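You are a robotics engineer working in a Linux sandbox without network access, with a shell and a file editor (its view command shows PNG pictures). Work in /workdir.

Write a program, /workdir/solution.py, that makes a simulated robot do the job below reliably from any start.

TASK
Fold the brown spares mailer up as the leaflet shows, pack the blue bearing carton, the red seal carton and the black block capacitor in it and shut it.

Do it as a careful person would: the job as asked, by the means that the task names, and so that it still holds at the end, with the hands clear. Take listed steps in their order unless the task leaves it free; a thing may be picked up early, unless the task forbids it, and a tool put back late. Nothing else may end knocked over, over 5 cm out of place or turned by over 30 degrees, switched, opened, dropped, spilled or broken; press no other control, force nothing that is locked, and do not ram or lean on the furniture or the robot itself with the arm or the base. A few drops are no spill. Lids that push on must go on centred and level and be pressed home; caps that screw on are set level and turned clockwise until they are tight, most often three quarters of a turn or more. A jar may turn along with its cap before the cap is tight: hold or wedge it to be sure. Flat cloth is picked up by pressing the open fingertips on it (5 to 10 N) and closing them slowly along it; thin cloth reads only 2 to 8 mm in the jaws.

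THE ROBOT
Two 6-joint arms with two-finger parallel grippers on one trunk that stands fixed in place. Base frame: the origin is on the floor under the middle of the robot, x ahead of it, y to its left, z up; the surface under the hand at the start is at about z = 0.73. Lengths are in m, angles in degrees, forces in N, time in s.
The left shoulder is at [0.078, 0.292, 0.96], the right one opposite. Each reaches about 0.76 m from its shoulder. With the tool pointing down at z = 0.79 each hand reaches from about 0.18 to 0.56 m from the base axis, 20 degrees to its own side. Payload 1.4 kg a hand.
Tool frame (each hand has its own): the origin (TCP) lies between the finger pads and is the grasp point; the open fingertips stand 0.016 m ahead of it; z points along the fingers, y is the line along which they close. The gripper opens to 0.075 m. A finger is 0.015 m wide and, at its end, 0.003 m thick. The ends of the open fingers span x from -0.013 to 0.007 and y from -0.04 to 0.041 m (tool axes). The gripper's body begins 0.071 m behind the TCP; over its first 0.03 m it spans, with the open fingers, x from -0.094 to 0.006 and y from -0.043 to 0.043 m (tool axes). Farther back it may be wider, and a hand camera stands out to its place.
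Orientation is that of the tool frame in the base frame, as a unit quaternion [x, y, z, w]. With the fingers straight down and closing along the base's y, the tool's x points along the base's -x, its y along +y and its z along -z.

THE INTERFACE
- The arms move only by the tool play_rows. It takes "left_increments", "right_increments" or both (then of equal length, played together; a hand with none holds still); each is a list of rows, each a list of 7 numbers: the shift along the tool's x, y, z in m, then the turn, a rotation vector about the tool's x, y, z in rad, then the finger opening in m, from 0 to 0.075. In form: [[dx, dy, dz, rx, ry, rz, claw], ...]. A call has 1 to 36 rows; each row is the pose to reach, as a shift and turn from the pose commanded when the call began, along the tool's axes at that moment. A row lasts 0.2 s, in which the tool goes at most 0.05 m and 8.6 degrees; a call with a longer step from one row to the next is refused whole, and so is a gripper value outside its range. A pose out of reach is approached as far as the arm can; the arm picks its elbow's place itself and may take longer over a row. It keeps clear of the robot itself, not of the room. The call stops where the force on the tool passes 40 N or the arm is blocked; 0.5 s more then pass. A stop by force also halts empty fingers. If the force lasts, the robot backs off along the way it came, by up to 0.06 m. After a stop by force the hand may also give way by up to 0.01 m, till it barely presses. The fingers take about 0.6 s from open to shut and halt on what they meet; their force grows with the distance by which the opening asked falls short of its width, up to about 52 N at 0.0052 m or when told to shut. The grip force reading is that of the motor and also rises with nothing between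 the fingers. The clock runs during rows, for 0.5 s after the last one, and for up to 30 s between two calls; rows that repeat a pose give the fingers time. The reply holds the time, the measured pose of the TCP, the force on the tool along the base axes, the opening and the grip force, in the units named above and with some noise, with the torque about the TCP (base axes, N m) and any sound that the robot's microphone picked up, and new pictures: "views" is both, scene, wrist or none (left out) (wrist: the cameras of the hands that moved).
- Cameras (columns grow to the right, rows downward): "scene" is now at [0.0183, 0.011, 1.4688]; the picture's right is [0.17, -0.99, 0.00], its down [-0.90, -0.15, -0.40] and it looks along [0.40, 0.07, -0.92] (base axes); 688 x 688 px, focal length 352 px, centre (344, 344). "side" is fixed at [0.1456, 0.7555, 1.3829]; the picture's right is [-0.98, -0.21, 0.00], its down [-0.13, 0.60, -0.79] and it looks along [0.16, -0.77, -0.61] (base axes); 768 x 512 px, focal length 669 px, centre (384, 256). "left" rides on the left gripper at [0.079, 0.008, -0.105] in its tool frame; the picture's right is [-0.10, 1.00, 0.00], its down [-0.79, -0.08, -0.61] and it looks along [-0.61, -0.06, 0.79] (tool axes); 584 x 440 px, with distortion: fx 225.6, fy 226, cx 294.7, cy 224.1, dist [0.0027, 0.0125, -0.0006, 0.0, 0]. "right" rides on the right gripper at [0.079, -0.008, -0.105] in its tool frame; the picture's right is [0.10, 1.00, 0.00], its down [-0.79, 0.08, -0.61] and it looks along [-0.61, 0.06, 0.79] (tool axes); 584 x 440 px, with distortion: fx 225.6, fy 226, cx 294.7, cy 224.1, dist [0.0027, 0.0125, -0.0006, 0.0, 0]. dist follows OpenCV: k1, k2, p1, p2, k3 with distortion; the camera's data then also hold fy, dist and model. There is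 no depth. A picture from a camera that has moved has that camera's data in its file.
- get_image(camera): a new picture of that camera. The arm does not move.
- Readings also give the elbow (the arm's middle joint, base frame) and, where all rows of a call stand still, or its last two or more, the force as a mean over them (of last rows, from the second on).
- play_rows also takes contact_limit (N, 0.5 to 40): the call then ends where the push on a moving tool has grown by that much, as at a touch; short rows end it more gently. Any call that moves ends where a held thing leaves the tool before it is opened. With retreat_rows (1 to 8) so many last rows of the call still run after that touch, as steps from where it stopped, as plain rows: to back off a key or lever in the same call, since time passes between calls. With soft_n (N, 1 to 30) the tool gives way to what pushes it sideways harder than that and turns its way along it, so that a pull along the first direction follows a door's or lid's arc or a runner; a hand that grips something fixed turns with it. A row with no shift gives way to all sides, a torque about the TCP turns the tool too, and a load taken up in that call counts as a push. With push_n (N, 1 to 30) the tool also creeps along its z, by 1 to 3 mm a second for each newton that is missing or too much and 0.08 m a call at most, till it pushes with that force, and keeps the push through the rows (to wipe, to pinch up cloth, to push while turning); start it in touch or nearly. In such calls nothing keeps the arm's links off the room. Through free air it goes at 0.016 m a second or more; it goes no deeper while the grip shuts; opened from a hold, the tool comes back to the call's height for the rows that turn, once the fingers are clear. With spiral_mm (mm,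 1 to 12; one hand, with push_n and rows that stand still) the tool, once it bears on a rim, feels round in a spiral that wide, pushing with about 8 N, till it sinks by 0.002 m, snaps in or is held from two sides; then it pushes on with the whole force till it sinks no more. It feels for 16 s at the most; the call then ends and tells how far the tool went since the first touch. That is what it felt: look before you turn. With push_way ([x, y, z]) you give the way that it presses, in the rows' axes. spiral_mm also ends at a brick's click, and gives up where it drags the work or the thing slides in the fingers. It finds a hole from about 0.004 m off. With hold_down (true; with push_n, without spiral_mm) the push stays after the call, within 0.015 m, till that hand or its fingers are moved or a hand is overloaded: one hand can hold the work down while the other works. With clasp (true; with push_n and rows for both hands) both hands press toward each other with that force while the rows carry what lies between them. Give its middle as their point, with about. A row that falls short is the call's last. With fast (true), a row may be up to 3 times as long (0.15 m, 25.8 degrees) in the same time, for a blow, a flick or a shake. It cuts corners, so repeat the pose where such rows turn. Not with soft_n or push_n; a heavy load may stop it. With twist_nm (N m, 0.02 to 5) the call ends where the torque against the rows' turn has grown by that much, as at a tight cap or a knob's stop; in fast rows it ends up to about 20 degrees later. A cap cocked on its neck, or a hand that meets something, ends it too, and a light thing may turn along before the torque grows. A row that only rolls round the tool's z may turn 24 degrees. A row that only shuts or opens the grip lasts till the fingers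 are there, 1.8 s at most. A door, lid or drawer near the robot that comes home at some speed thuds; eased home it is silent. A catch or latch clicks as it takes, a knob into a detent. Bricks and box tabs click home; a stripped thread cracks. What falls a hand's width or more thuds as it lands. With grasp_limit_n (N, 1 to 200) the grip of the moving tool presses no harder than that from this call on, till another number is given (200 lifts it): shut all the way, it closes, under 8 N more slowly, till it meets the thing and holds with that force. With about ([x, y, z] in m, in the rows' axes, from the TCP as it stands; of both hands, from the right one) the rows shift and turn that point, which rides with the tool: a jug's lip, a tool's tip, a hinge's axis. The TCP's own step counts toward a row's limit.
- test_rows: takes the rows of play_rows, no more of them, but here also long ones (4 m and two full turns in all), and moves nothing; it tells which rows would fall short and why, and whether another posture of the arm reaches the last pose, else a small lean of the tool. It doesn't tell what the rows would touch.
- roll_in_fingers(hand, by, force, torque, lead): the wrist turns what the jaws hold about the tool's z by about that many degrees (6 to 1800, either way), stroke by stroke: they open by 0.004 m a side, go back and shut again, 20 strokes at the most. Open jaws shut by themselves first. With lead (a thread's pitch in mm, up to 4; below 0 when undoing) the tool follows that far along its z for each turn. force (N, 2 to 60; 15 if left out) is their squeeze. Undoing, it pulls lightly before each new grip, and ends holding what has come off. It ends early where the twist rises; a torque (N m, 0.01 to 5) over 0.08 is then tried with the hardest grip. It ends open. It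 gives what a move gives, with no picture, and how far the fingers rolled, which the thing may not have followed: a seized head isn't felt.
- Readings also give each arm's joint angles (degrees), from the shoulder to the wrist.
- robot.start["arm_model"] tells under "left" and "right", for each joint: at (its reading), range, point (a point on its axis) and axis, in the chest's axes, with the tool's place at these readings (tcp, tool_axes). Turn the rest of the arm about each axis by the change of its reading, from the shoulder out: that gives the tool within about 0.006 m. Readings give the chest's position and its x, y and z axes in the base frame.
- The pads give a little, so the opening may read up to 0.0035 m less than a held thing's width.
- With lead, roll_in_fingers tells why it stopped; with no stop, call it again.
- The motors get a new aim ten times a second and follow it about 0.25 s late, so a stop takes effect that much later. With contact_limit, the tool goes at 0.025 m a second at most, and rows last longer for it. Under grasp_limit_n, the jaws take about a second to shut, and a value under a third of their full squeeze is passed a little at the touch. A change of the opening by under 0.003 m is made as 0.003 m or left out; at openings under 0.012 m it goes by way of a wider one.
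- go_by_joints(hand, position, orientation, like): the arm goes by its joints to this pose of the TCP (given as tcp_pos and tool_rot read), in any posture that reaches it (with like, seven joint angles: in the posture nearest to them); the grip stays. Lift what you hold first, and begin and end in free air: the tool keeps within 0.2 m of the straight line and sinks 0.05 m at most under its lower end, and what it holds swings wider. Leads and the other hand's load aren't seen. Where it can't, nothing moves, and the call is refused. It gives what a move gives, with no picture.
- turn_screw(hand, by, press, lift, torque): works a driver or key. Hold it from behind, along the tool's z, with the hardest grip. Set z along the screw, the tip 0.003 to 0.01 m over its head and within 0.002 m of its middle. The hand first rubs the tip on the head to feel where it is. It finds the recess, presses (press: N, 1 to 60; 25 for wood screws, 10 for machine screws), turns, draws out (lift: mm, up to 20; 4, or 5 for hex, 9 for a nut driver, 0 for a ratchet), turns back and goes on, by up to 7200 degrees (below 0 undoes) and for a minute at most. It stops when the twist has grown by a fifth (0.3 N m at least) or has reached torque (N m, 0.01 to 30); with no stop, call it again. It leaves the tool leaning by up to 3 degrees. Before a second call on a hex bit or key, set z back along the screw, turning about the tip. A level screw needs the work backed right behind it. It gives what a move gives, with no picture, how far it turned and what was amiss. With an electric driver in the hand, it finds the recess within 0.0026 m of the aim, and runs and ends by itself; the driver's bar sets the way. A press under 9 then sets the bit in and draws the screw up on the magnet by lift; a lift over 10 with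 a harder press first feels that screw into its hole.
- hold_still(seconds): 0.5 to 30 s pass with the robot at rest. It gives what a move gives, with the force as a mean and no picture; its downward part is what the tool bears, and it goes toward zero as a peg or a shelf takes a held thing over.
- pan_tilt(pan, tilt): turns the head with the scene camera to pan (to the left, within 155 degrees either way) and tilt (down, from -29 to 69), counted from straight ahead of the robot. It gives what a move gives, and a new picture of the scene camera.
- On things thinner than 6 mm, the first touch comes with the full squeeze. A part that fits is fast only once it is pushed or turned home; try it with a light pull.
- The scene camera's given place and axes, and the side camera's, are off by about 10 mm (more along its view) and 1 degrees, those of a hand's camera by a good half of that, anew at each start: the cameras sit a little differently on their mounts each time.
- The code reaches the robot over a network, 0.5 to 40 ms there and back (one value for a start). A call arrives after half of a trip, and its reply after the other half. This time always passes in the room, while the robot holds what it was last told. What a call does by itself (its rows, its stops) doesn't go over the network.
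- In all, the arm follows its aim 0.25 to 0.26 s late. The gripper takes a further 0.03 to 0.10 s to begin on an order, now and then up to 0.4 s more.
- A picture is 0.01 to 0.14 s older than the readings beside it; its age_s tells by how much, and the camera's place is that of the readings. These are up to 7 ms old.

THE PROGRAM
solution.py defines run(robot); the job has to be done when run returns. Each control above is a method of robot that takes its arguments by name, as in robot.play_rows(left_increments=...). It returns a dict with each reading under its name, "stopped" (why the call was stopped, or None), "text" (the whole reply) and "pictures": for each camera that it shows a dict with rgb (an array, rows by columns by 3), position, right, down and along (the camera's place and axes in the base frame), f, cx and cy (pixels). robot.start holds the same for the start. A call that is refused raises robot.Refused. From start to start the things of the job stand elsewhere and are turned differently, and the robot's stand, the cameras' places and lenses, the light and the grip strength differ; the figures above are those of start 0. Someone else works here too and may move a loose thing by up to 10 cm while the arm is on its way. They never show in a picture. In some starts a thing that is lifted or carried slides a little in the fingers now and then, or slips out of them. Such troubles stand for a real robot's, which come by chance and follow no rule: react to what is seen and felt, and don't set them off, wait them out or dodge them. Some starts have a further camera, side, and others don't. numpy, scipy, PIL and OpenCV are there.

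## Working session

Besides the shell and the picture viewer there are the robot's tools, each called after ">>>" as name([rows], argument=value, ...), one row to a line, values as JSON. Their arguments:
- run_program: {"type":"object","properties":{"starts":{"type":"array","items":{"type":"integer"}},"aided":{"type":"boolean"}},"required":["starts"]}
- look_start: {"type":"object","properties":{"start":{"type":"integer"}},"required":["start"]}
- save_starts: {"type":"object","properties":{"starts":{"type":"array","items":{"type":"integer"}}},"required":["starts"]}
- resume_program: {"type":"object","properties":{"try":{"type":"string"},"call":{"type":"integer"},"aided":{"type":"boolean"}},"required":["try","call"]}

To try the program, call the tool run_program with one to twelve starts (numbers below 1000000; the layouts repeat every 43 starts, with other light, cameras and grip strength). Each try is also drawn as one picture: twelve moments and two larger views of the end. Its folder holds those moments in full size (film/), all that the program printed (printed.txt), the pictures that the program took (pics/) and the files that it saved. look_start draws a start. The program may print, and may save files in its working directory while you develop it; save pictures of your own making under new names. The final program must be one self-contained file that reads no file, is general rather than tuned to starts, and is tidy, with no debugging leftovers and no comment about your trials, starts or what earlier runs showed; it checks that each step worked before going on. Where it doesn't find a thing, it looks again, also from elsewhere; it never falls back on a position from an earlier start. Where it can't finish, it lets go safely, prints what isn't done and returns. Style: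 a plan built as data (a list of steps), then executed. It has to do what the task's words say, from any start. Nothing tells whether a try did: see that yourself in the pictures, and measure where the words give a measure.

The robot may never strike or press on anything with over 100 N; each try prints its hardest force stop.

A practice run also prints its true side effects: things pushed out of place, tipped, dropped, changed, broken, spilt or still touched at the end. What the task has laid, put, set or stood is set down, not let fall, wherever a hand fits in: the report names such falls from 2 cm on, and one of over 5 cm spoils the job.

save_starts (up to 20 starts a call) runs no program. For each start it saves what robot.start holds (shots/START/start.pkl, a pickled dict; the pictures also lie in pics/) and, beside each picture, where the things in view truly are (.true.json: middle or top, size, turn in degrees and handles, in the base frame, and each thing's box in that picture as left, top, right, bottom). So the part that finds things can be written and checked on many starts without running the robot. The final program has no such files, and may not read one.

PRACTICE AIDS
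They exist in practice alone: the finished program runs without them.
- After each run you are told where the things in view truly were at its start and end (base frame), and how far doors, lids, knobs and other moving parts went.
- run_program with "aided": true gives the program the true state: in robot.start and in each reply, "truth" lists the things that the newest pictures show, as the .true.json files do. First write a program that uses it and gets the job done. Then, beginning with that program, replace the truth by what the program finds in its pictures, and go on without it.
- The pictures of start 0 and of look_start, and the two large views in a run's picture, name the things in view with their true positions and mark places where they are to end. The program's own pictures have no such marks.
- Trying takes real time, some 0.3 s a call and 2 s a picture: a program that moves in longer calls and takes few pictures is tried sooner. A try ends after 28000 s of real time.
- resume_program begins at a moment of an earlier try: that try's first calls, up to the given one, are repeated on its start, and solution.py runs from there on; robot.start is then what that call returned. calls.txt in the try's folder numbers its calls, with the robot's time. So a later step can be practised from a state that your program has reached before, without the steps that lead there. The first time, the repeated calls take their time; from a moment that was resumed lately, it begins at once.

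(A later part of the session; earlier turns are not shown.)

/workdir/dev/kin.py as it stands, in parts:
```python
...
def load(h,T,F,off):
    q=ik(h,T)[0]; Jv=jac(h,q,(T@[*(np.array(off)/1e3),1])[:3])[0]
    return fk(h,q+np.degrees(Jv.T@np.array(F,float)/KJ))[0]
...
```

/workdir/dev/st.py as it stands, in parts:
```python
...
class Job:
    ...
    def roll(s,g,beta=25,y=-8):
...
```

```bash
mkdir -p /workdir/src /tmp/v; cd /workdir; cat > src/a_geom.py <<'E'
"""Folds the spares mailer, packs the three parts in it and shuts it.

Lengths are in mm, angles in degrees, forces in N.  A side is -1 (left) or +1 (right).
The mailer's frame has x to its right, y toward its lid and z up from the bench.
"""
import cv2
import numpy as np
from scipy.optimize import least_squares
from scipy.spatial import ConvexHull
from scipy.spatial.transform import Rotation

LEFT, RIGHT = -1, 1
SIDES = (LEFT, RIGHT)
HAND = {LEFT: "left", RIGHT: "right"}
BENCH = 730.0
TIP = (0, 0, 16)
UP = np.array([0, 0, 1.0])
inv = np.linalg.inv
norm = np.linalg.norm


# ---------------------------------------------------------------- geometry

def sind(a):
    return np.sin(np.radians(a))


def cosd(a):
    return np.cos(np.radians(a))


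def atan2d(y, x):
    return np.degrees(np.arctan2(y, x))


def wrap(a, period=360):
    return (a + period / 2) % period - period / 2


def unit(v):
    v = np.asarray(v, float)
    return v / (norm(v, axis=-1, keepdims=True) + 1e-12)


def cross(a, b):
    return np.array([a[1] * b[2] - a[2] * b[1], a[2] * b[0] - a[0] * b[2], a[0] * b[1] - a[1] * b[0]])


def turn(vector):
    """Rotation matrix of a rotation vector."""
    x, y, z = np.radians(vector)
    angle = np.sqrt(x * x + y * y + z * z) + 1e-12
    k = np.array([[0, -z, y], [z, 0, -x], [-y, x, 0]]) / angle
    return np.eye(3) + np.sin(angle) * k + (1 - np.cos(angle)) * k @ k


def turn_of(R):
    return Rotation.from_matrix(R[:3, :3]).as_rotvec(degrees=True)


def rx(a):
    return turn((a, 0, 0))


def ry(a):
    return turn((0, a, 0))


def rz(a):
    return turn((0, 0, a))


def pose(R=np.eye(3), p=(0, 0, 0)):
    T = np.eye(4)
    T[:3, :3], T[:3, 3] = R, p
    return T


def shift(x=0, y=0, z=0):
    return pose(p=(x, y, z))


def about(R, point):
    """The motion that turns by R about a point."""
    point = np.asarray(point, float)
    return pose(R, point - R @ point)


def nudge(v):
    """The small motion of a shift and a rotation vector."""
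    return pose(turn(v[3:]), v[:3])


def apply(T, points):
    return np.asarray(points, float) @ T[:3, :3].T + T[:3, 3]


def on_bench(x, y, yaw):
    return pose(rz(yaw), (x, y, BENCH))


def yaw_of(T):
    return atan2d(T[1, 0], T[0, 0])


def axes(z, x):
    """Tool axes with the fingers along z and the camera toward x."""
    z = unit(z)
    x = unit(x - z * (z @ x))
    return np.column_stack([x, cross(z, x), z])


def placed(point, R, offset=TIP):
    """The tool pose with axes R that has its point `offset` at `point`."""
    return pose(R, np.asarray(point, float) - R @ offset)


def leaning(side, lean=0, toward=0, roll=0):
    """Tool axes in the mailer's frame.  The hand leans outward, or `toward` degrees
    round from there to the front; the camera faces front (roll 0) or outward (roll 90)."""
    way = np.array([side * cosd(toward), -sind(toward), 0])
    return turn(lean * cross(UP, way)) @ rz(side * roll) @ axes(-UP, np.array([0, -1.0, 0]))


class Solid:
    """A convex body."""

    def __init__(self, corners):
        self.corners = np.array(corners, float)
        self.planes = np.unique(ConvexHull(self.corners).equations.round(5), axis=0)

    def hit(self, T, origin, rays, grown=0.0):
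        """How far each ray goes till it meets this body placed at T (inf if it misses)."""
        normals = self.planes[:, :3] @ T[:3, :3].T
        outside = normals @ (origin - T[:3, 3]) + self.planes[:, 3] - grown
        slope = rays @ normals.T
        t = -outside / np.where(np.abs(slope) < 1e-9, 1e-9, slope)
        enter = np.where(slope < 0, t, 0).max(1)
        leave = np.where(slope >= 0, t, np.inf).min(1)
        return np.where(enter < leave, enter, np.inf)


def block(xs, ys, zs):
    return [(x, y, z) for x in xs for y in ys for z in zs]


def drum(axis, centre, radius, ends):
    ring = [[centre[0] + radius * cosd(a), centre[1] + radius * sind(a)] for a in range(0, 360, 36)]
    return [p[:axis] + [end] + p[axis:] for p in ring for end in ends]


# ---------------------------------------------------------------- the arms

JOINT_LOW = np.array([-148, -88, 2, -88, 2, -118.0])
JOINT_HIGH = np.array([173, 118, 175, 88, 178, 118.0])
JOINT_STIFFNESS = np.array([330, 360, 450, 16, 14, 11.0]) * 1000
UPPER_ARM, FOREARM, ELBOW_BEND, WRIST_LINK = 264.0, 252.3, 13.76, 73.9
HAND_LENGTH, HAND_OFFSET = 166.3, 44.2


def shoulder(side):
    return np.array([60, -300 * side, 960.0])


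def joints_for(side, T):
    """Joint angles of a tool pose, and the length that the arm has to spare."""
    x, z = T[:3, 0], T[:3, 2]
    d = T[:3, 3] - HAND_LENGTH * z - HAND_OFFSET * x - shoulder(side)
    bearing = atan2d(d[1], d[0])
    out, across = np.array([cosd(bearing), sind(bearing), 0]), np.array([-sind(bearing), cosd(bearing), 0])
    u = unit([z @ out, z[2]])
    r, h = np.hypot(d[0], d[1]) - 20 - WRIST_LINK * u[0], d[2] - WRIST_LINK * u[1]
    span = np.hypot(r, h)
    elbow = np.degrees(np.arccos(np.clip((span ** 2 - UPPER_ARM ** 2 - FOREARM ** 2) / (2 * UPPER_ARM * FOREARM), -1, 1)))
    q2 = atan2d(r, h) - atan2d(FOREARM * sind(elbow), UPPER_ARM + FOREARM * cosd(elbow))
    q3 = elbow + ELBOW_BEND
    q4 = atan2d(u[0], u[1]) % 360 - q2 - q3
    q5 = 90 - side * np.degrees(np.arcsin(np.clip(z @ across, -1, 1)))
    pivot = unit(cross(across, z))
    q6 = side * atan2d(cross(pivot, x) @ z, pivot @ x)
    return np.array([side * bearing, q2, q3, q4, q5, q6]), UPPER_ARM + FOREARM - 2 - span


def arm_at(side, q):
    """Tool pose, joint places and joint axes of an arm with joint angles q."""
    out = np.array([cosd(side * q[0]), sind(side * q[0]), 0])
    across = cross(UP, out)

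    def way(a):
        return sind(a) * out + cosd(a) * UP

    first = shoulder(side) + 20 * out
    elbow = first + UPPER_ARM * way(q[1])
    fourth = elbow + FOREARM * way(q[1] + q[2] - ELBOW_BEND)
    u = way(q[1] + q[2] + q[3])
    wrist, pivot = fourth + WRIST_LINK * u, cross(across, u)
    z = sind(q[4]) * u + side * cosd(q[4]) * across
    x = cosd(q[5]) * pivot + side * sind(q[5]) * cross(z, pivot)
    T = pose(np.column_stack([x, cross(z, x), z]), wrist + HAND_LENGTH * z + HAND_OFFSET * x)
    return (T, np.array([shoulder(side), first, elbow, fourth, wrist, wrist]),
            np.array([side * UP, across, across, across, side * pivot, side * z]))


def spare(side, T):
    """How far a pose lies inside the arm's range (degrees or mm, whichever is less)."""
    q, length = joints_for(side, T)
    return min(np.delete(np.minimum(q - JOINT_LOW, JOINT_HIGH - q), 2).min(), length)


def loaded(side, T, force, offset=TIP):
    """The pose to command so that the soft arm, held at T, pushes with `force`."""
    q = joints_for(side, T)[0]
    _, places, ways = arm_at(side, q)
    torques = np.cross(ways, apply(T, offset) - places) @ force
    return arm_at(side, q + np.degrees(torques / JOINT_STIFFNESS))[0]


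def finger_part(rows, way):
    return Solid([(x, way * y, z) for z, x0, x1, thick in rows for x in (x0, x1) for y in (0, thick)])


FINGER_ROWS = ((16, -7, 6.5, 3), (0, -17, 7, 5), (-10, -27, 7, 7), (-30, -46, 7, 15),
               (-42, -60, 7, 20), (-52, -77, 7, 24), (-58, -96, 7, 25), (-71, -96, 7, 25))
FINGER = {way: [finger_part(FINGER_ROWS[a:b], way) for a, b in ((0, 3), (2, 5), (4, 8))] for way in (-1, 1)}
PALM = [Solid(block((-97, 10), (-50, 50), (-90, -71))), Solid(drum(2, (-44, 0), 31, (-200, -90)))]
CAMERA_MOUNT = [Solid(block((-15, 80), (-10, 10), (-134, -122))), Solid(block((66, 103), (-22, 22), (-140, -102)))]
WRIST = [Solid(drum(0, (0, 0), 32, (-92, -36)) + block((-92, -36), (-32, 32), (-50,))),
         Solid(drum(1, (0, -74), 36, (-38, 38)) + block((-40, 30), (-38, 38), (-44,)))]
LIMB = Solid(drum(2, (0, 0), 45, (-25, 270)))
BEAM = Solid(block((-80, 155), (-430, 430), (795, 880)))


def arm_solids(side, T, opening, camera=True):
    """The bodies of an arm whose tool is at T, each with its pose."""
    _, places, ways = arm_at(side, joints_for(side, T)[0])

    def link(start, end, origin):
        u = unit(places[end] - places[start])
        return pose(np.column_stack([cross(ways[1], u), ways[1], u]), places[origin])

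    return ([(s, T @ shift(y=way * opening / 2)) for way in (-1, 1) for s in FINGER[way]]
            + [(s, T) for s in PALM + (CAMERA_MOUNT if camera else [])]
            + [(s, link(3, 4, 4)) for s in WRIST] + [(LIMB, link(2, 3, 2)), (LIMB, link(1, 2, 1))])


E
cat > src/b_model.py <<'E'
# ---------------------------------------------------------------- the mailer

CARD = 3.0
HALF_WIDTH, HALF_DEPTH, WALL_TOP = 93.3, 51.6, 64.5
LID_HINGE, LID_HALF, LID_END = 114.5, 82.2, 214.0
EAR_HINGE = 90.0
CREASE_STIFFNESS = 1.43


class Panel:
    """A stiff part of the blank: its outline as it lies flat, and the crease that it hangs on."""

    def __init__(self, outline, parent=None, hinge=(0, 0), axis=(0, 0)):
        self.parent, self.hinge, self.axis = parent, np.array([*hinge, 0.0]), np.array([*axis, 0.0])
        self.outline = np.array(outline, float)
        self.solid = Solid([(x, y, z) for x, y in outline for z in (-CARD / 2, CARD / 2)])
        self.width = np.ptp(self.outline @ self.axis[:2])
        rim = []
        for a, b in zip(self.outline, np.roll(self.outline, -1, axis=0)):
            count, along = int(round(norm(b - a) / 7)), unit(b - a)
            out = np.array([along[1], -along[0]])
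            out *= np.sign(out @ (a - self.outline.mean(0)))
            rim += [(*(a + (b - a) * (i + 0.5) / count), 0, *along, 0, *out, 0) for i in range(count)]
        self.rim = np.array(rim).reshape(-1, 3, 3)


def oblong(x0, x1, y0, y1):
    return [(x0, y0), (x1, y0), (x1, y1), (x0, y1)]


def make_panels():
    ear = ((90, 54), (137, 55), (137, 97), (112, 110), (90, 111))
    wing = ((82.2, 116), (103, 123), (122, 138), (136, 159), (136, 187), (82.2, 207))
    tuck = ((77.5, 214), (77.5, 248), (71, 263.5), (55.5, 270))
    inner = ((163.1, -48), (221, -45.5), (221, 45.5), (163.1, 48))
    panels = {"base": Panel(oblong(-HALF_WIDTH, HALF_WIDTH, -HALF_DEPTH, HALF_DEPTH))}
    for wall, end in (("front", -1), ("back", 1)):
        panels[wall] = Panel(oblong(-90, 90, end * HALF_DEPTH, end * LID_HINGE), "base", (0, end * HALF_DEPTH), (end, 0))
    panels["lid"] = Panel(oblong(-LID_HALF, LID_HALF, LID_HINGE, LID_END), "back", (0, LID_HINGE), (1, 0))
    panels["tuck"] = Panel(list(tuck) + [(-x, y) for x, y in tuck[::-1]], "lid", (0, LID_END), (1, 0))
    for side in SIDES:
        for name, outline, parent, hinge in (
                ("front ear", [(x, -y) for x, y in ear], "front", EAR_HINGE),
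                ("back ear", ear, "back", EAR_HINGE),
                ("wing", wing, "lid", LID_HALF),
                ("outer", oblong(HALF_WIDTH, 156.3, -HALF_DEPTH, HALF_DEPTH), "base", HALF_WIDTH),
                ("top", oblong(156.3, 163.1, -49, 49), ("outer", side), 156.3),
                ("inner", inner, ("top", side), 163.1)):
            panels[name, side] = Panel([(side * x, y) for x, y in outline], parent, (side * hinge, 0), (0, -side))
    return panels


PANELS = make_panels()


def unfold(angles, names=PANELS):
    """Where the panels are in the mailer's frame, given the angles of the creases."""
    poses = {None: shift(z=CARD / 2)}

    def place(name):
        if name not in poses:
            panel = PANELS[name]
            poses[name] = place(panel.parent) @ about(turn(angles.get(name, 0) * panel.axis), panel.hinge)
        return poses[name]

    return {name: place(name) for name in names}


def panel_pose(name, angles):
    return unfold(angles, [name])[name]


def spot(name, angles, point):
    """Where a point of the flat blank has got to."""
    return apply(panel_pose(name, angles), point)


def effort(name, angles, point, rest=0):
    """The force at a point of a panel that holds it against its crease's spring."""
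    panel, angle = PANELS[name], angles[name]
    lever = norm(cross(panel.axis, np.array([*point, 0]) - panel.hinge))
    strain = max(0, angle - max(rest, 0.56 * (angle - 14.5)))
    return panel_pose(name, angles)[:3, 2] * CREASE_STIFFNESS * panel.width * np.radians(strain) / lever


E
cat > src/c_vision.py <<'E'
# ---------------------------------------------------------------- pictures

class View:
    """A picture, its camera's pose and the bodies that may stand in its way."""

    def __init__(self, picture):
        self.rgb = cv2.GaussianBlur(np.asarray(picture["rgb"], np.float32), (0, 0), 0.6)
        self.given = pose(np.column_stack([picture[k] for k in ("right", "down", "along")]),
                          np.multiply(picture["position"], 1000))
        self.given[:3, :3] = Rotation.from_matrix(self.given[:3, :3]).as_matrix()
        self.pose = self.given
        self.focal = np.array([picture["f"], picture.get("fy", picture["f"])])
        self.centre = np.array([picture["cx"], picture["cy"]]) - 0.5
        self.dist = np.array(picture.get("dist", np.zeros(5)), float)
        self.blockers = []
        self.card = np.array([0.27, 0.40])

    def project(self, points, camera=None):
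        p = apply(inv(self.pose if camera is None else camera), points)
        xy = np.clip(p[:, :2] / np.maximum(p[:, 2:], 1e-3), -3, 3)
        k1, k2, p1, p2, k3 = self.dist
        x, y = xy.T
        r2 = x * x + y * y
        xy = xy * (1 + r2 * (k1 + r2 * (k2 + r2 * k3)))[:, None]
        xy += np.column_stack([2 * p1 * x * y + p2 * (r2 + 2 * x * x), p1 * (r2 + 2 * y * y) + 2 * p2 * x * y])
        return xy * self.focal + self.centre

    def rays(self, pixels):
        xy = cv2.undistortPoints(((np.asarray(pixels, float) - self.centre) / self.focal).reshape(-1, 1, 2),
                                 np.eye(3), self.dist).reshape(-1, 2)
        return unit(np.column_stack([xy, np.ones(len(xy))])) @ self.pose[:3, :3].T

    def holds(self, pixels, border=3):
        return ((pixels > border) & (pixels < np.array(self.rgb.shape[1::-1]) - 1 - border)).all(-1)

    def colours(self, pixels):
        pixels = np.asarray(pixels, np.float32)
        rows = pixels.reshape(len(pixels), -1, 2)
        return cv2.remap(self.rgb, rows, None, cv2.INTER_LINEAR, borderMode=cv2.BORDER_REPLICATE).reshape(*pixels.shape[:-1], 3)

    def hidden(self, points, margin=6.0):
        """Which points the robot hides, or nearly."""
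        eye = self.pose[:3, 3]
        far = norm(points - eye, axis=1)
        rays, near = (points - eye) / far[:, None], np.full(len(points), np.inf)
        for solid, T in self.blockers:
            near = np.minimum(near, solid.hit(T, eye, rays, margin))
        return near < far

    def cardness(self, colours):
        """How much like the mailer's card colours are, from 0 to 1."""
        red, blue = np.moveaxis(hue(colours) - self.card, -1, 0)
        return np.exp(-(np.where(red < 0, red / 0.16, red / 0.3) ** 2 + np.where(blue < 0, blue / 0.26, blue / 0.4) ** 2) ** 2)


def hue(colours):
    """The logarithms of red over green and of green over blue."""
    logs = np.log(colours + 4)
    return logs[..., :2] - logs[..., 1:]


def first_panel(frame, angles, eye, rays):
    """The distance to the mailer along each ray, and the number of the panel that is met."""
    far = np.array([PANELS[name].solid.hit(frame @ T, eye, rays) for name, T in unfold(angles).items()])
    return far.min(0), far.argmin(0)


class Outline:
    """The points on the rims of the mailer's panels that a view should show as edges."""

    def __init__(self, view, frame, angles):
        eye, poses = view.pose[:3, 3], unfold(angles)
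        owner = np.concatenate([np.full(len(p.rim), i) for i, p in enumerate(PANELS.values())])
        rim = np.concatenate([p.rim for p in PANELS.values()])
        T = np.array([frame @ P for P in poses.values()])[owner]
        local, along, out = (np.einsum("nij,nj->ni", T[:, :3, :3], rim[:, k]) for k in range(3))
        facing = np.einsum("ni,ni->n", unit(eye - local - T[:, :3, 3]), T[:, :3, 2])
        flat = rim[:, 0] + np.sign(facing)[:, None] * UP * CARD / 2
        points = np.einsum("nij,nj->ni", T[:, :3, :3], flat) + T[:, :3, 3]
        pixels = view.project(points)
        normals = unit(view.project(points + along) - pixels) @ np.array([[0, 1], [-1, 0]])
        normals *= np.sign(np.einsum("ni,ni->n", normals, view.project(points + out) - pixels))[:, None]
        keep = np.flatnonzero(view.holds(pixels) & (np.abs(facing) > 0.15) & ((points - eye) @ view.pose[:3, 2] > 30))
        keep = keep[~view.hidden(points[keep])]
        crease = np.zeros(0, bool)
        if len(keep):
            far = norm(points[keep] - eye, axis=1)
            step = np.maximum(2, 5 * view.focal[0] / far)[:, None] * normals[keep]
            inside, own = first_panel(frame, angles, eye, view.rays(pixels[keep] - step))
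            beyond, other = first_panel(frame, angles, eye, view.rays(pixels[keep] + step))
            faces = np.array([(frame @ P)[:3, 2] for P in poses.values()])
            level = np.abs(np.einsum("ni,ni->n", faces[own], faces[other])) > 0.94
            crease = np.isfinite(beyond)
            shown = (own == owner[keep]) & np.isfinite(inside) & ~(crease & (level | (beyond < far - 25)))
            keep, crease = keep[shown], crease[shown]
        self.owner, self.flat, self.pixels, self.normals = owner[keep], flat[keep], pixels[keep], normals[keep]
        self.on_card = crease

    def points(self, frame, angles):
        T = np.array([frame @ P for P in unfold(angles).values()])[self.owner]
        return np.einsum("nij,nj->ni", T[:, :3, :3], self.flat) + T[:, :3, 3]

    def responses(self, view, reach):
        """Offsets along the normals, and how much like the expected edge the picture is at each."""
        offsets = np.arange(-reach - 2, reach + 2.25, 0.5)
        line = self.pixels[:, None] + offsets[None, :, None] * self.normals[:, None]
        sideways = (self.normals @ np.array([[0, 1], [-1, 0]]))[:, None]
        colours = sum(view.colours(line + k * sideways) for k in (-1, 0, 1)) / 3
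        card, red = view.cardness(colours), colours[..., 0]
        inner, outer = card[:, :-8], card[:, 8:]
        step = (red[:, 2:-6] - red[:, 6:-2]) / (np.maximum(red[:, :-8], red[:, 8:]).max(1, keepdims=True) + 10)
        rim = np.maximum(step, -0.5 * step) * inner * (1 - 0.8 * outer)
        return offsets[4:-4], np.where(self.on_card[:, None], np.abs(step) * inner * outer, rim), np.abs(step)

    def search(self, view, reach):
        """Where the picture has each edge, and how sure that is."""
        offsets, score, slope = self.responses(view, reach)
        peak = (slope[:, 1:-1] >= slope[:, :-2]) & (slope[:, 1:-1] >= slope[:, 2:])
        score = score[:, 1:-1] * peak
        best = (score * np.exp(-0.5 * (offsets[1:-1] / reach) ** 2)).argmax(1)
        rows = np.arange(len(best))
        a, b, c = (slope[rows, best + k] for k in range(3))
        found = offsets[best + 1] + 0.25 * np.clip((c - a) / (2 * b - a - c + 1e-6), -1, 1)
        return self.pixels + found[:, None] * self.normals, np.clip(score[rows, best] / 0.15, 0, 1)


def fit_edges(view, place, spread, reaches=(8, 5, 3, 2, 2)):
    """Fits the mailer to a view.  place(v) gives camera pose, mailer frame and crease angles for
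    the unknowns v, which lie within about `spread` of zero.  Returns v, the outline and its edges."""
    spread = np.asarray(spread, float)
    v, seen = np.zeros(len(spread)), None
    for reach in reaches:
        view.pose, frame, angles = place(v)
        outline = Outline(view, frame, angles)
        if len(outline.owner) < 8:
            break
        found, sure = outline.search(view, reach)

        def misses(w):
            camera, frame, angles = place(w)
            return np.einsum("ni,ni->n", view.project(outline.points(frame, angles), camera) - found, outline.normals)

        miss = misses(v)
        slopes = np.column_stack([(misses(v + 0.1 * e) - miss) / 0.1 for e in np.eye(len(v))])
        step = np.zeros(len(v))
        for scale in np.geomspace(reach, reach / 4, 6):
            weights = sure / (1 + ((miss + slopes @ step) / scale) ** 2) ** 2
            normal = slopes.T * weights @ slopes + np.diag(spread ** -2.0)
            step = -np.linalg.solve(normal, slopes.T @ (weights * miss) + v / spread ** 2)
        v = v + step
        seen = outline, found, weights, inv(normal)
    view.pose = place(v)[0]
    return v, seen


E
cat > tools/vz.py <<'E'
import pickle,glob,json,sys,time
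for _f in('a_geom','b_model','c_vision'): exec(open(f'/workdir/src/{_f}.py').read())
np.set_printoptions(precision=2,suppress=True,linewidth=200)
def tool(r,h): return pose(Rotation.from_quat(r[h+'_tool_rot']).as_matrix(),np.multiply(r[h+'_tcp_pos'],1000))
def mkview(pic,r,cam):
    v=View(pic); v.blockers=[s for g in SIDES for s in arm_solids(g,tool(r,HAND[g]),r[HAND[g]+'_opening']*1e3,cam!=HAND[g])]+[(BEAM,np.eye(4))]; return v
def overlay(v,seen,S=2,crop=None,rot=False):
    im=cv2.resize(((v.rgb/255.)**.7*255).astype('uint8'),None,fx=S,fy=S,interpolation=cv2.INTER_CUBIC)
    if seen:
        o,f,w,_=seen
        for p,k,c in zip(o.pixels,w,o.on_card): cv2.circle(im,tuple(int(x) for x in np.round(((p+.5)*S-.5)*8)),8,((0,255,255) if c else (0,255,0)) if k>.3 else (255,0,0),-1,shift=3)
    if crop: im=im[crop[1]*S:crop[3]*S,crop[0]*S:crop[2]*S]
    return np.ascontiguousarray(im[::-1,::-1]) if rot else im
def save(ims,cols,fn='/tmp/a.png'):
    ims=list(ims); h=max(i.shape[0] for i in ims); w=max(i.shape[1] for i in ims); ims=[np.pad(i,((0,h-i.shape[0]),(0,w-i.shape[1]),(0,0))) for i in ims]; ims+=[ims[0]*0]*(-len(ims)%cols)
    cv2.imwrite(fn,np.vstack([np.hstack(ims[k:k+cols]) for k in range(0,len(ims),cols)])[...,::-1])
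E
cat > /tmp/t1.py <<'E'
exec(open('/workdir/tools/vz.py').read())
TR={29:(420,-2,-89),13:(370,33,-99),17:(414,-34,-107),36:(461,-106,-93)}
s=int(sys.argv[1]); B=on_bench(*TR[s]); ims=[]; out=[]
for cam,pic,r in pickle.load(open(f'/workdir/runs/060_start{s}/cal.pkl','rb')):
    v=mkview(pic,r,cam); t=time.time()
    def place(w):
        C=v.given@nudge(w); return C,B,{}
    w,seen=fit_edges(v,place,[10]*3+[3]*3,(24,24,16,12,8,5,3,2,2))
    o,f,k,cov=seen; res=np.einsum('ni,ni->n',o.pixels-f,o.normals)
    T=tool(r,cam) if cam!='scene' else None
    print(cam[0],w,len(k),round(k.mean(),2),round(np.sqrt((res**2*k).sum()/k.sum()),2),'tip',None if T is None else apply(v.pose@inv(v.given)@T,TIP)-apply(T,TIP),round(time.time()-t,2))
    ims.append(overlay(v,seen,1,rot=cam!='scene') if cam!='scene' else overlay(v,seen,2,(200,230,490,450)))
save(ims[:12],3)
E
python /tmp/t1.py 29
```

```text
s [-5.68  5.4  16.46  0.76 -0.47 -0.11] 234 0.66 0.21 tip None 0.2
l [-2.6  -1.68 10.87 -1.18 -1.1   1.88] 173 0.42 0.23 tip [ 7.17 -5.8  -7.99] 0.17
l [-1.68  3.43 15.61 -0.31 -0.1   2.44] 102 0.43 0.21 tip [ -2.62 -12.71  -9.83] 0.15
l [ 0.56  4.12 14.1  -0.14 -0.98  2.89] 94 0.52 0.17 tip [ -2.53 -14.55  -1.42] 0.14
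l [ 4.63 -1.76 14.03 -0.73 -2.46  2.43] 118 0.66 0.21 tip [11.22 -8.06 -2.67] 0.17
l [ 2.89  1.31 11.97 -0.69 -1.42  3.16] 187 0.57 0.19 tip [ 9.69 -6.66 -3.95] 0.18
l [-0.61 -0.98 10.07 -1.26 -1.84  1.31] 127 0.52 0.25 tip [ 9.96 -5.8  -0.73] 0.14
l [ 2.62  3.   15.29  0.08 -1.91  2.46] 104 0.72 0.17 tip [ -2.85 -13.59   6.9 ] 0.12
l [ 0.87  1.74 11.86 -0.61 -0.9   2.84] 140 0.44 0.18 tip [  3.26 -11.88  -1.34] 0.15
l [-2.53 -1.34 11.37 -1.22 -0.9   1.73] 175 0.41 0.24 tip [ 7.96 -5.34 -8.07] 0.15
l [-2.53 -1.36 13.63 -1.17 -0.89  2.16] 140 0.48 0.21 tip [  2.84 -10.27  -9.93] 0.16
l [-0.61  0.87  9.53 -0.96 -0.95  1.9 ] 92 0.37 0.22 tip [ 8.19 -3.48 -5.68] 0.15
l [ 2.2   5.21 10.95  0.01 -0.8   2.63] 87 0.43 0.17 tip [ -0.32 -12.08  -0.47] 0.12
l [-0.87  1.21 11.38 -1.01 -0.88  2.37] 111 0.6 0.18 tip [  2.56 -11.95  -2.12] 0.14
l [-3.38 -1.98 11.06 -1.21 -0.99  2.02] 173 0.42 0.23 tip [ 7.11 -6.22 -8.3 ] 0.16
l [-2.94 -1.04 10.82 -1.13 -0.96  1.93] 153 0.37 0.27 tip [ 7.61 -5.79 -7.6 ] 0.16
l [-7.15 -4.11 11.73 -1.68 -0.58  1.96] 162 0.41 0.24 tip [ 6.58 -8.98 -9.42] 0.16
s [-3.24 10.88 19.42  1.12 -0.57 -0.11] 163 0.66 0.21 tip None 0.16
r [ 9.19 -0.8   5.32 -0.1  -2.06 -0.72] 175 0.48 0.25 tip [ 2.39  4.17 -4.45] 0.16
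r [ 6.77 -1.28  3.59  1.5  -0.77  0.43] 142 0.5 0.24 tip [-4.7  -2.45 -5.69] 0.16
r [ 6.98  1.51  4.37  2.03 -0.58  0.67] 103 0.66 0.19 tip [-5.6   1.76 -5.08] 0.14
r [ 4.8  -6.35  8.79 -0.07 -1.47 -0.01] 133 0.61 0.2 tip [ 3.71  8.37 -5.68] 0.15
r [ 9.17 -2.01  5.5   0.29 -1.74  0.03] 173 0.66 0.19 tip [0.68 7.69 0.14] 0.17
r [ 3.03 -6.47  6.99 -0.53 -0.8  -0.93] 142 0.54 0.24 tip [ 5.49  0.89 -6.79] 0.15
r [ 7.15 -1.9   5.9   1.46 -0.91  1.16] 114 0.72 0.18 tip [-4.96  6.84 -4.12] 0.14
r [ 6.72 -0.29  2.8   1.4  -1.35  0.34] 155 0.56 0.22 tip [-3.72  2.29 -3.62] 0.16
r [ 8.04 -0.88  5.88 -0.18 -2.13 -0.61] 174 0.47 0.25 tip [ 2.96  2.9  -4.84] 0.16
r [ 6.17 -2.27  5.94  0.55 -1.61 -0.59] 156 0.64 0.19 tip [-1.13  1.82 -6.8 ] 0.17
r [ 6.62  2.89  2.78  0.93 -1.67 -0.55] 76 0.65 0.19 tip [ 1.76  2.51 -1.64] 0.14
r [ 5.33  1.09 -0.35  2.04 -0.6   0.64] 97 0.53 0.23 tip [-3.58 -2.91 -3.38] 0.14
r [ 7.49 -1.91  2.69  1.46 -0.89 -0.04] 136 0.55 0.23 tip [-3.89  1.31 -6.89] 0.15
r [ 9.39 -1.59  5.69 -0.12 -2.07 -0.97] 176 0.47 0.26 tip [ 2.07  4.2  -5.21] 0.16
r [12.01 -4.83  7.   -0.64 -2.22 -0.77] 173 0.45 0.27 tip [ 1.18  6.43 -7.5 ] 0.16
r [11.83 -4.79  6.89 -0.69 -2.18 -0.78] 167 0.46 0.33 tip [ 1.25  6.35 -7.34] 0.16
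s [-3.92  9.   19.07  0.99 -0.62 -0.04] 161 0.64 0.23 tip None 0.16
s [-6.27  5.53 16.6   0.77 -0.43 -0.12] 235 0.66 0.21 tip None 0.18
```

View /tmp/a.png

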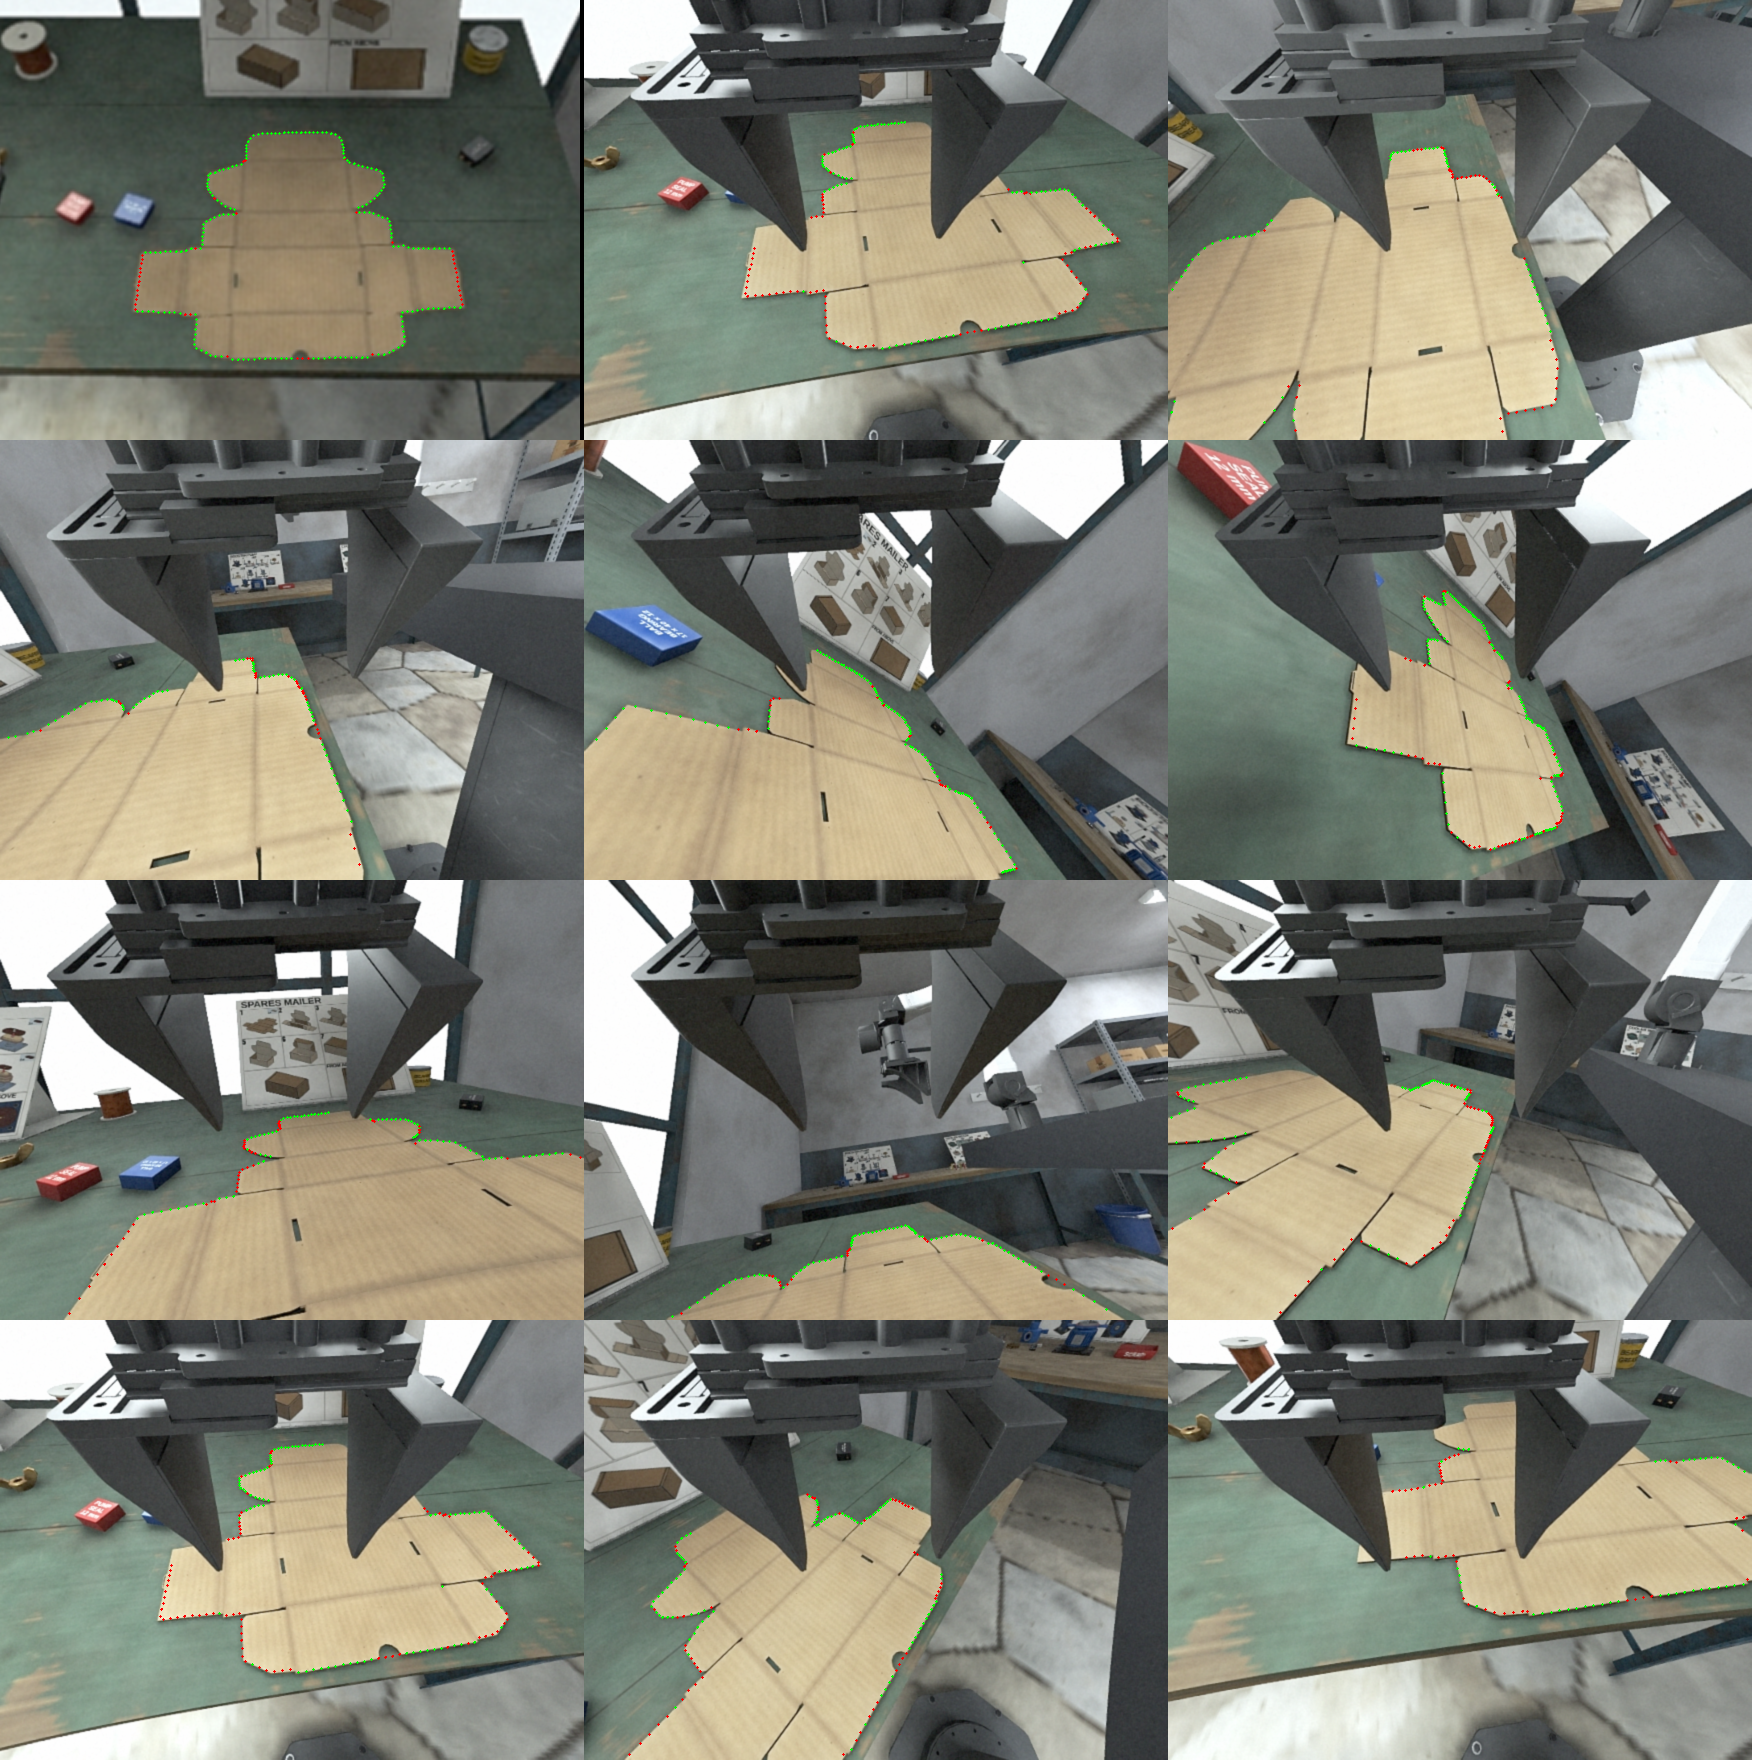

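```bash
cd /workdir; cat > /tmp/t2.py <<'E'
exec(open('/workdir/tools/vz.py').read())
TR={29:(420,-2,-89),13:(370,33,-99),17:(414,-34,-107),36:(461,-106,-93)}
S=3.5; X,Y=np.meshgrid(np.arange(-235,235,1/S),np.arange(280,-125,-1/S)); acc=np.zeros(X.shape+(3,)); W=np.zeros(X.shape)
for s in (29,13,17):
  B=on_bench(*TR[s]); P=apply(B,np.stack([X,Y,X*0+3],-1).reshape(-1,3))
  for cam,pic,r in pickle.load(open(f'/workdir/runs/060_start{s}/cal.pkl','rb')):
    if cam=='scene': continue
    v=mkview(pic,r,cam)
    w,seen=fit_edges(v,lambda w:(v.given@nudge(w),B,{}),[10]*3+[3]*3,(24,24,16,12,8,6,5,4,4))
    if seen is None or len(seen[2])<110: continue
    uv=v.project(P).reshape(*X.shape,2); c=cv2.remap(v.rgb,uv.astype('f4'),None,cv2.INTER_CUBIC)
    d=v.pose[:3,3]-P; k=((d[:,2]/norm(d,axis=1)**3).reshape(X.shape)*1e4)**3*v.holds(uv)*((-d@v.pose[:3,2]).reshape(X.shape)>10)
    sub=P.reshape(*X.shape,3)[::12,::12]; h=v.hidden(sub.reshape(-1,3),9).reshape(sub.shape[:2]); k*=cv2.resize((~h).astype('f4'),X.shape[::-1])>.99
    acc+=c*k[...,None]; W+=k
im=np.clip(acc/(W[...,None]+1e-12)*1.1,0,255).astype('uint8')
for p in PANELS.values(): cv2.polylines(im,[np.round((p.outline-[-235,280])*[S,-S]*8).astype('i4')],True,(255,0,0),1,shift=3)
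for x in range(-220,221,20): cv2.putText(im,str(x),(int((x+235)*S),12),0,.4,(255,255,0)); cv2.line(im,(int((x+235)*S),0),(int((x+235)*S),20),(255,255,0))
for y in range(-120,281,20): cv2.putText(im,str(y),(0,int((280-y)*S)),0,.4,(255,255,0)); cv2.line(im,(0,int((280-y)*S)),(30,int((280-y)*S)),(255,255,0))
save([im],1)
E
python /tmp/t2.py
```

```text
(no output)
```

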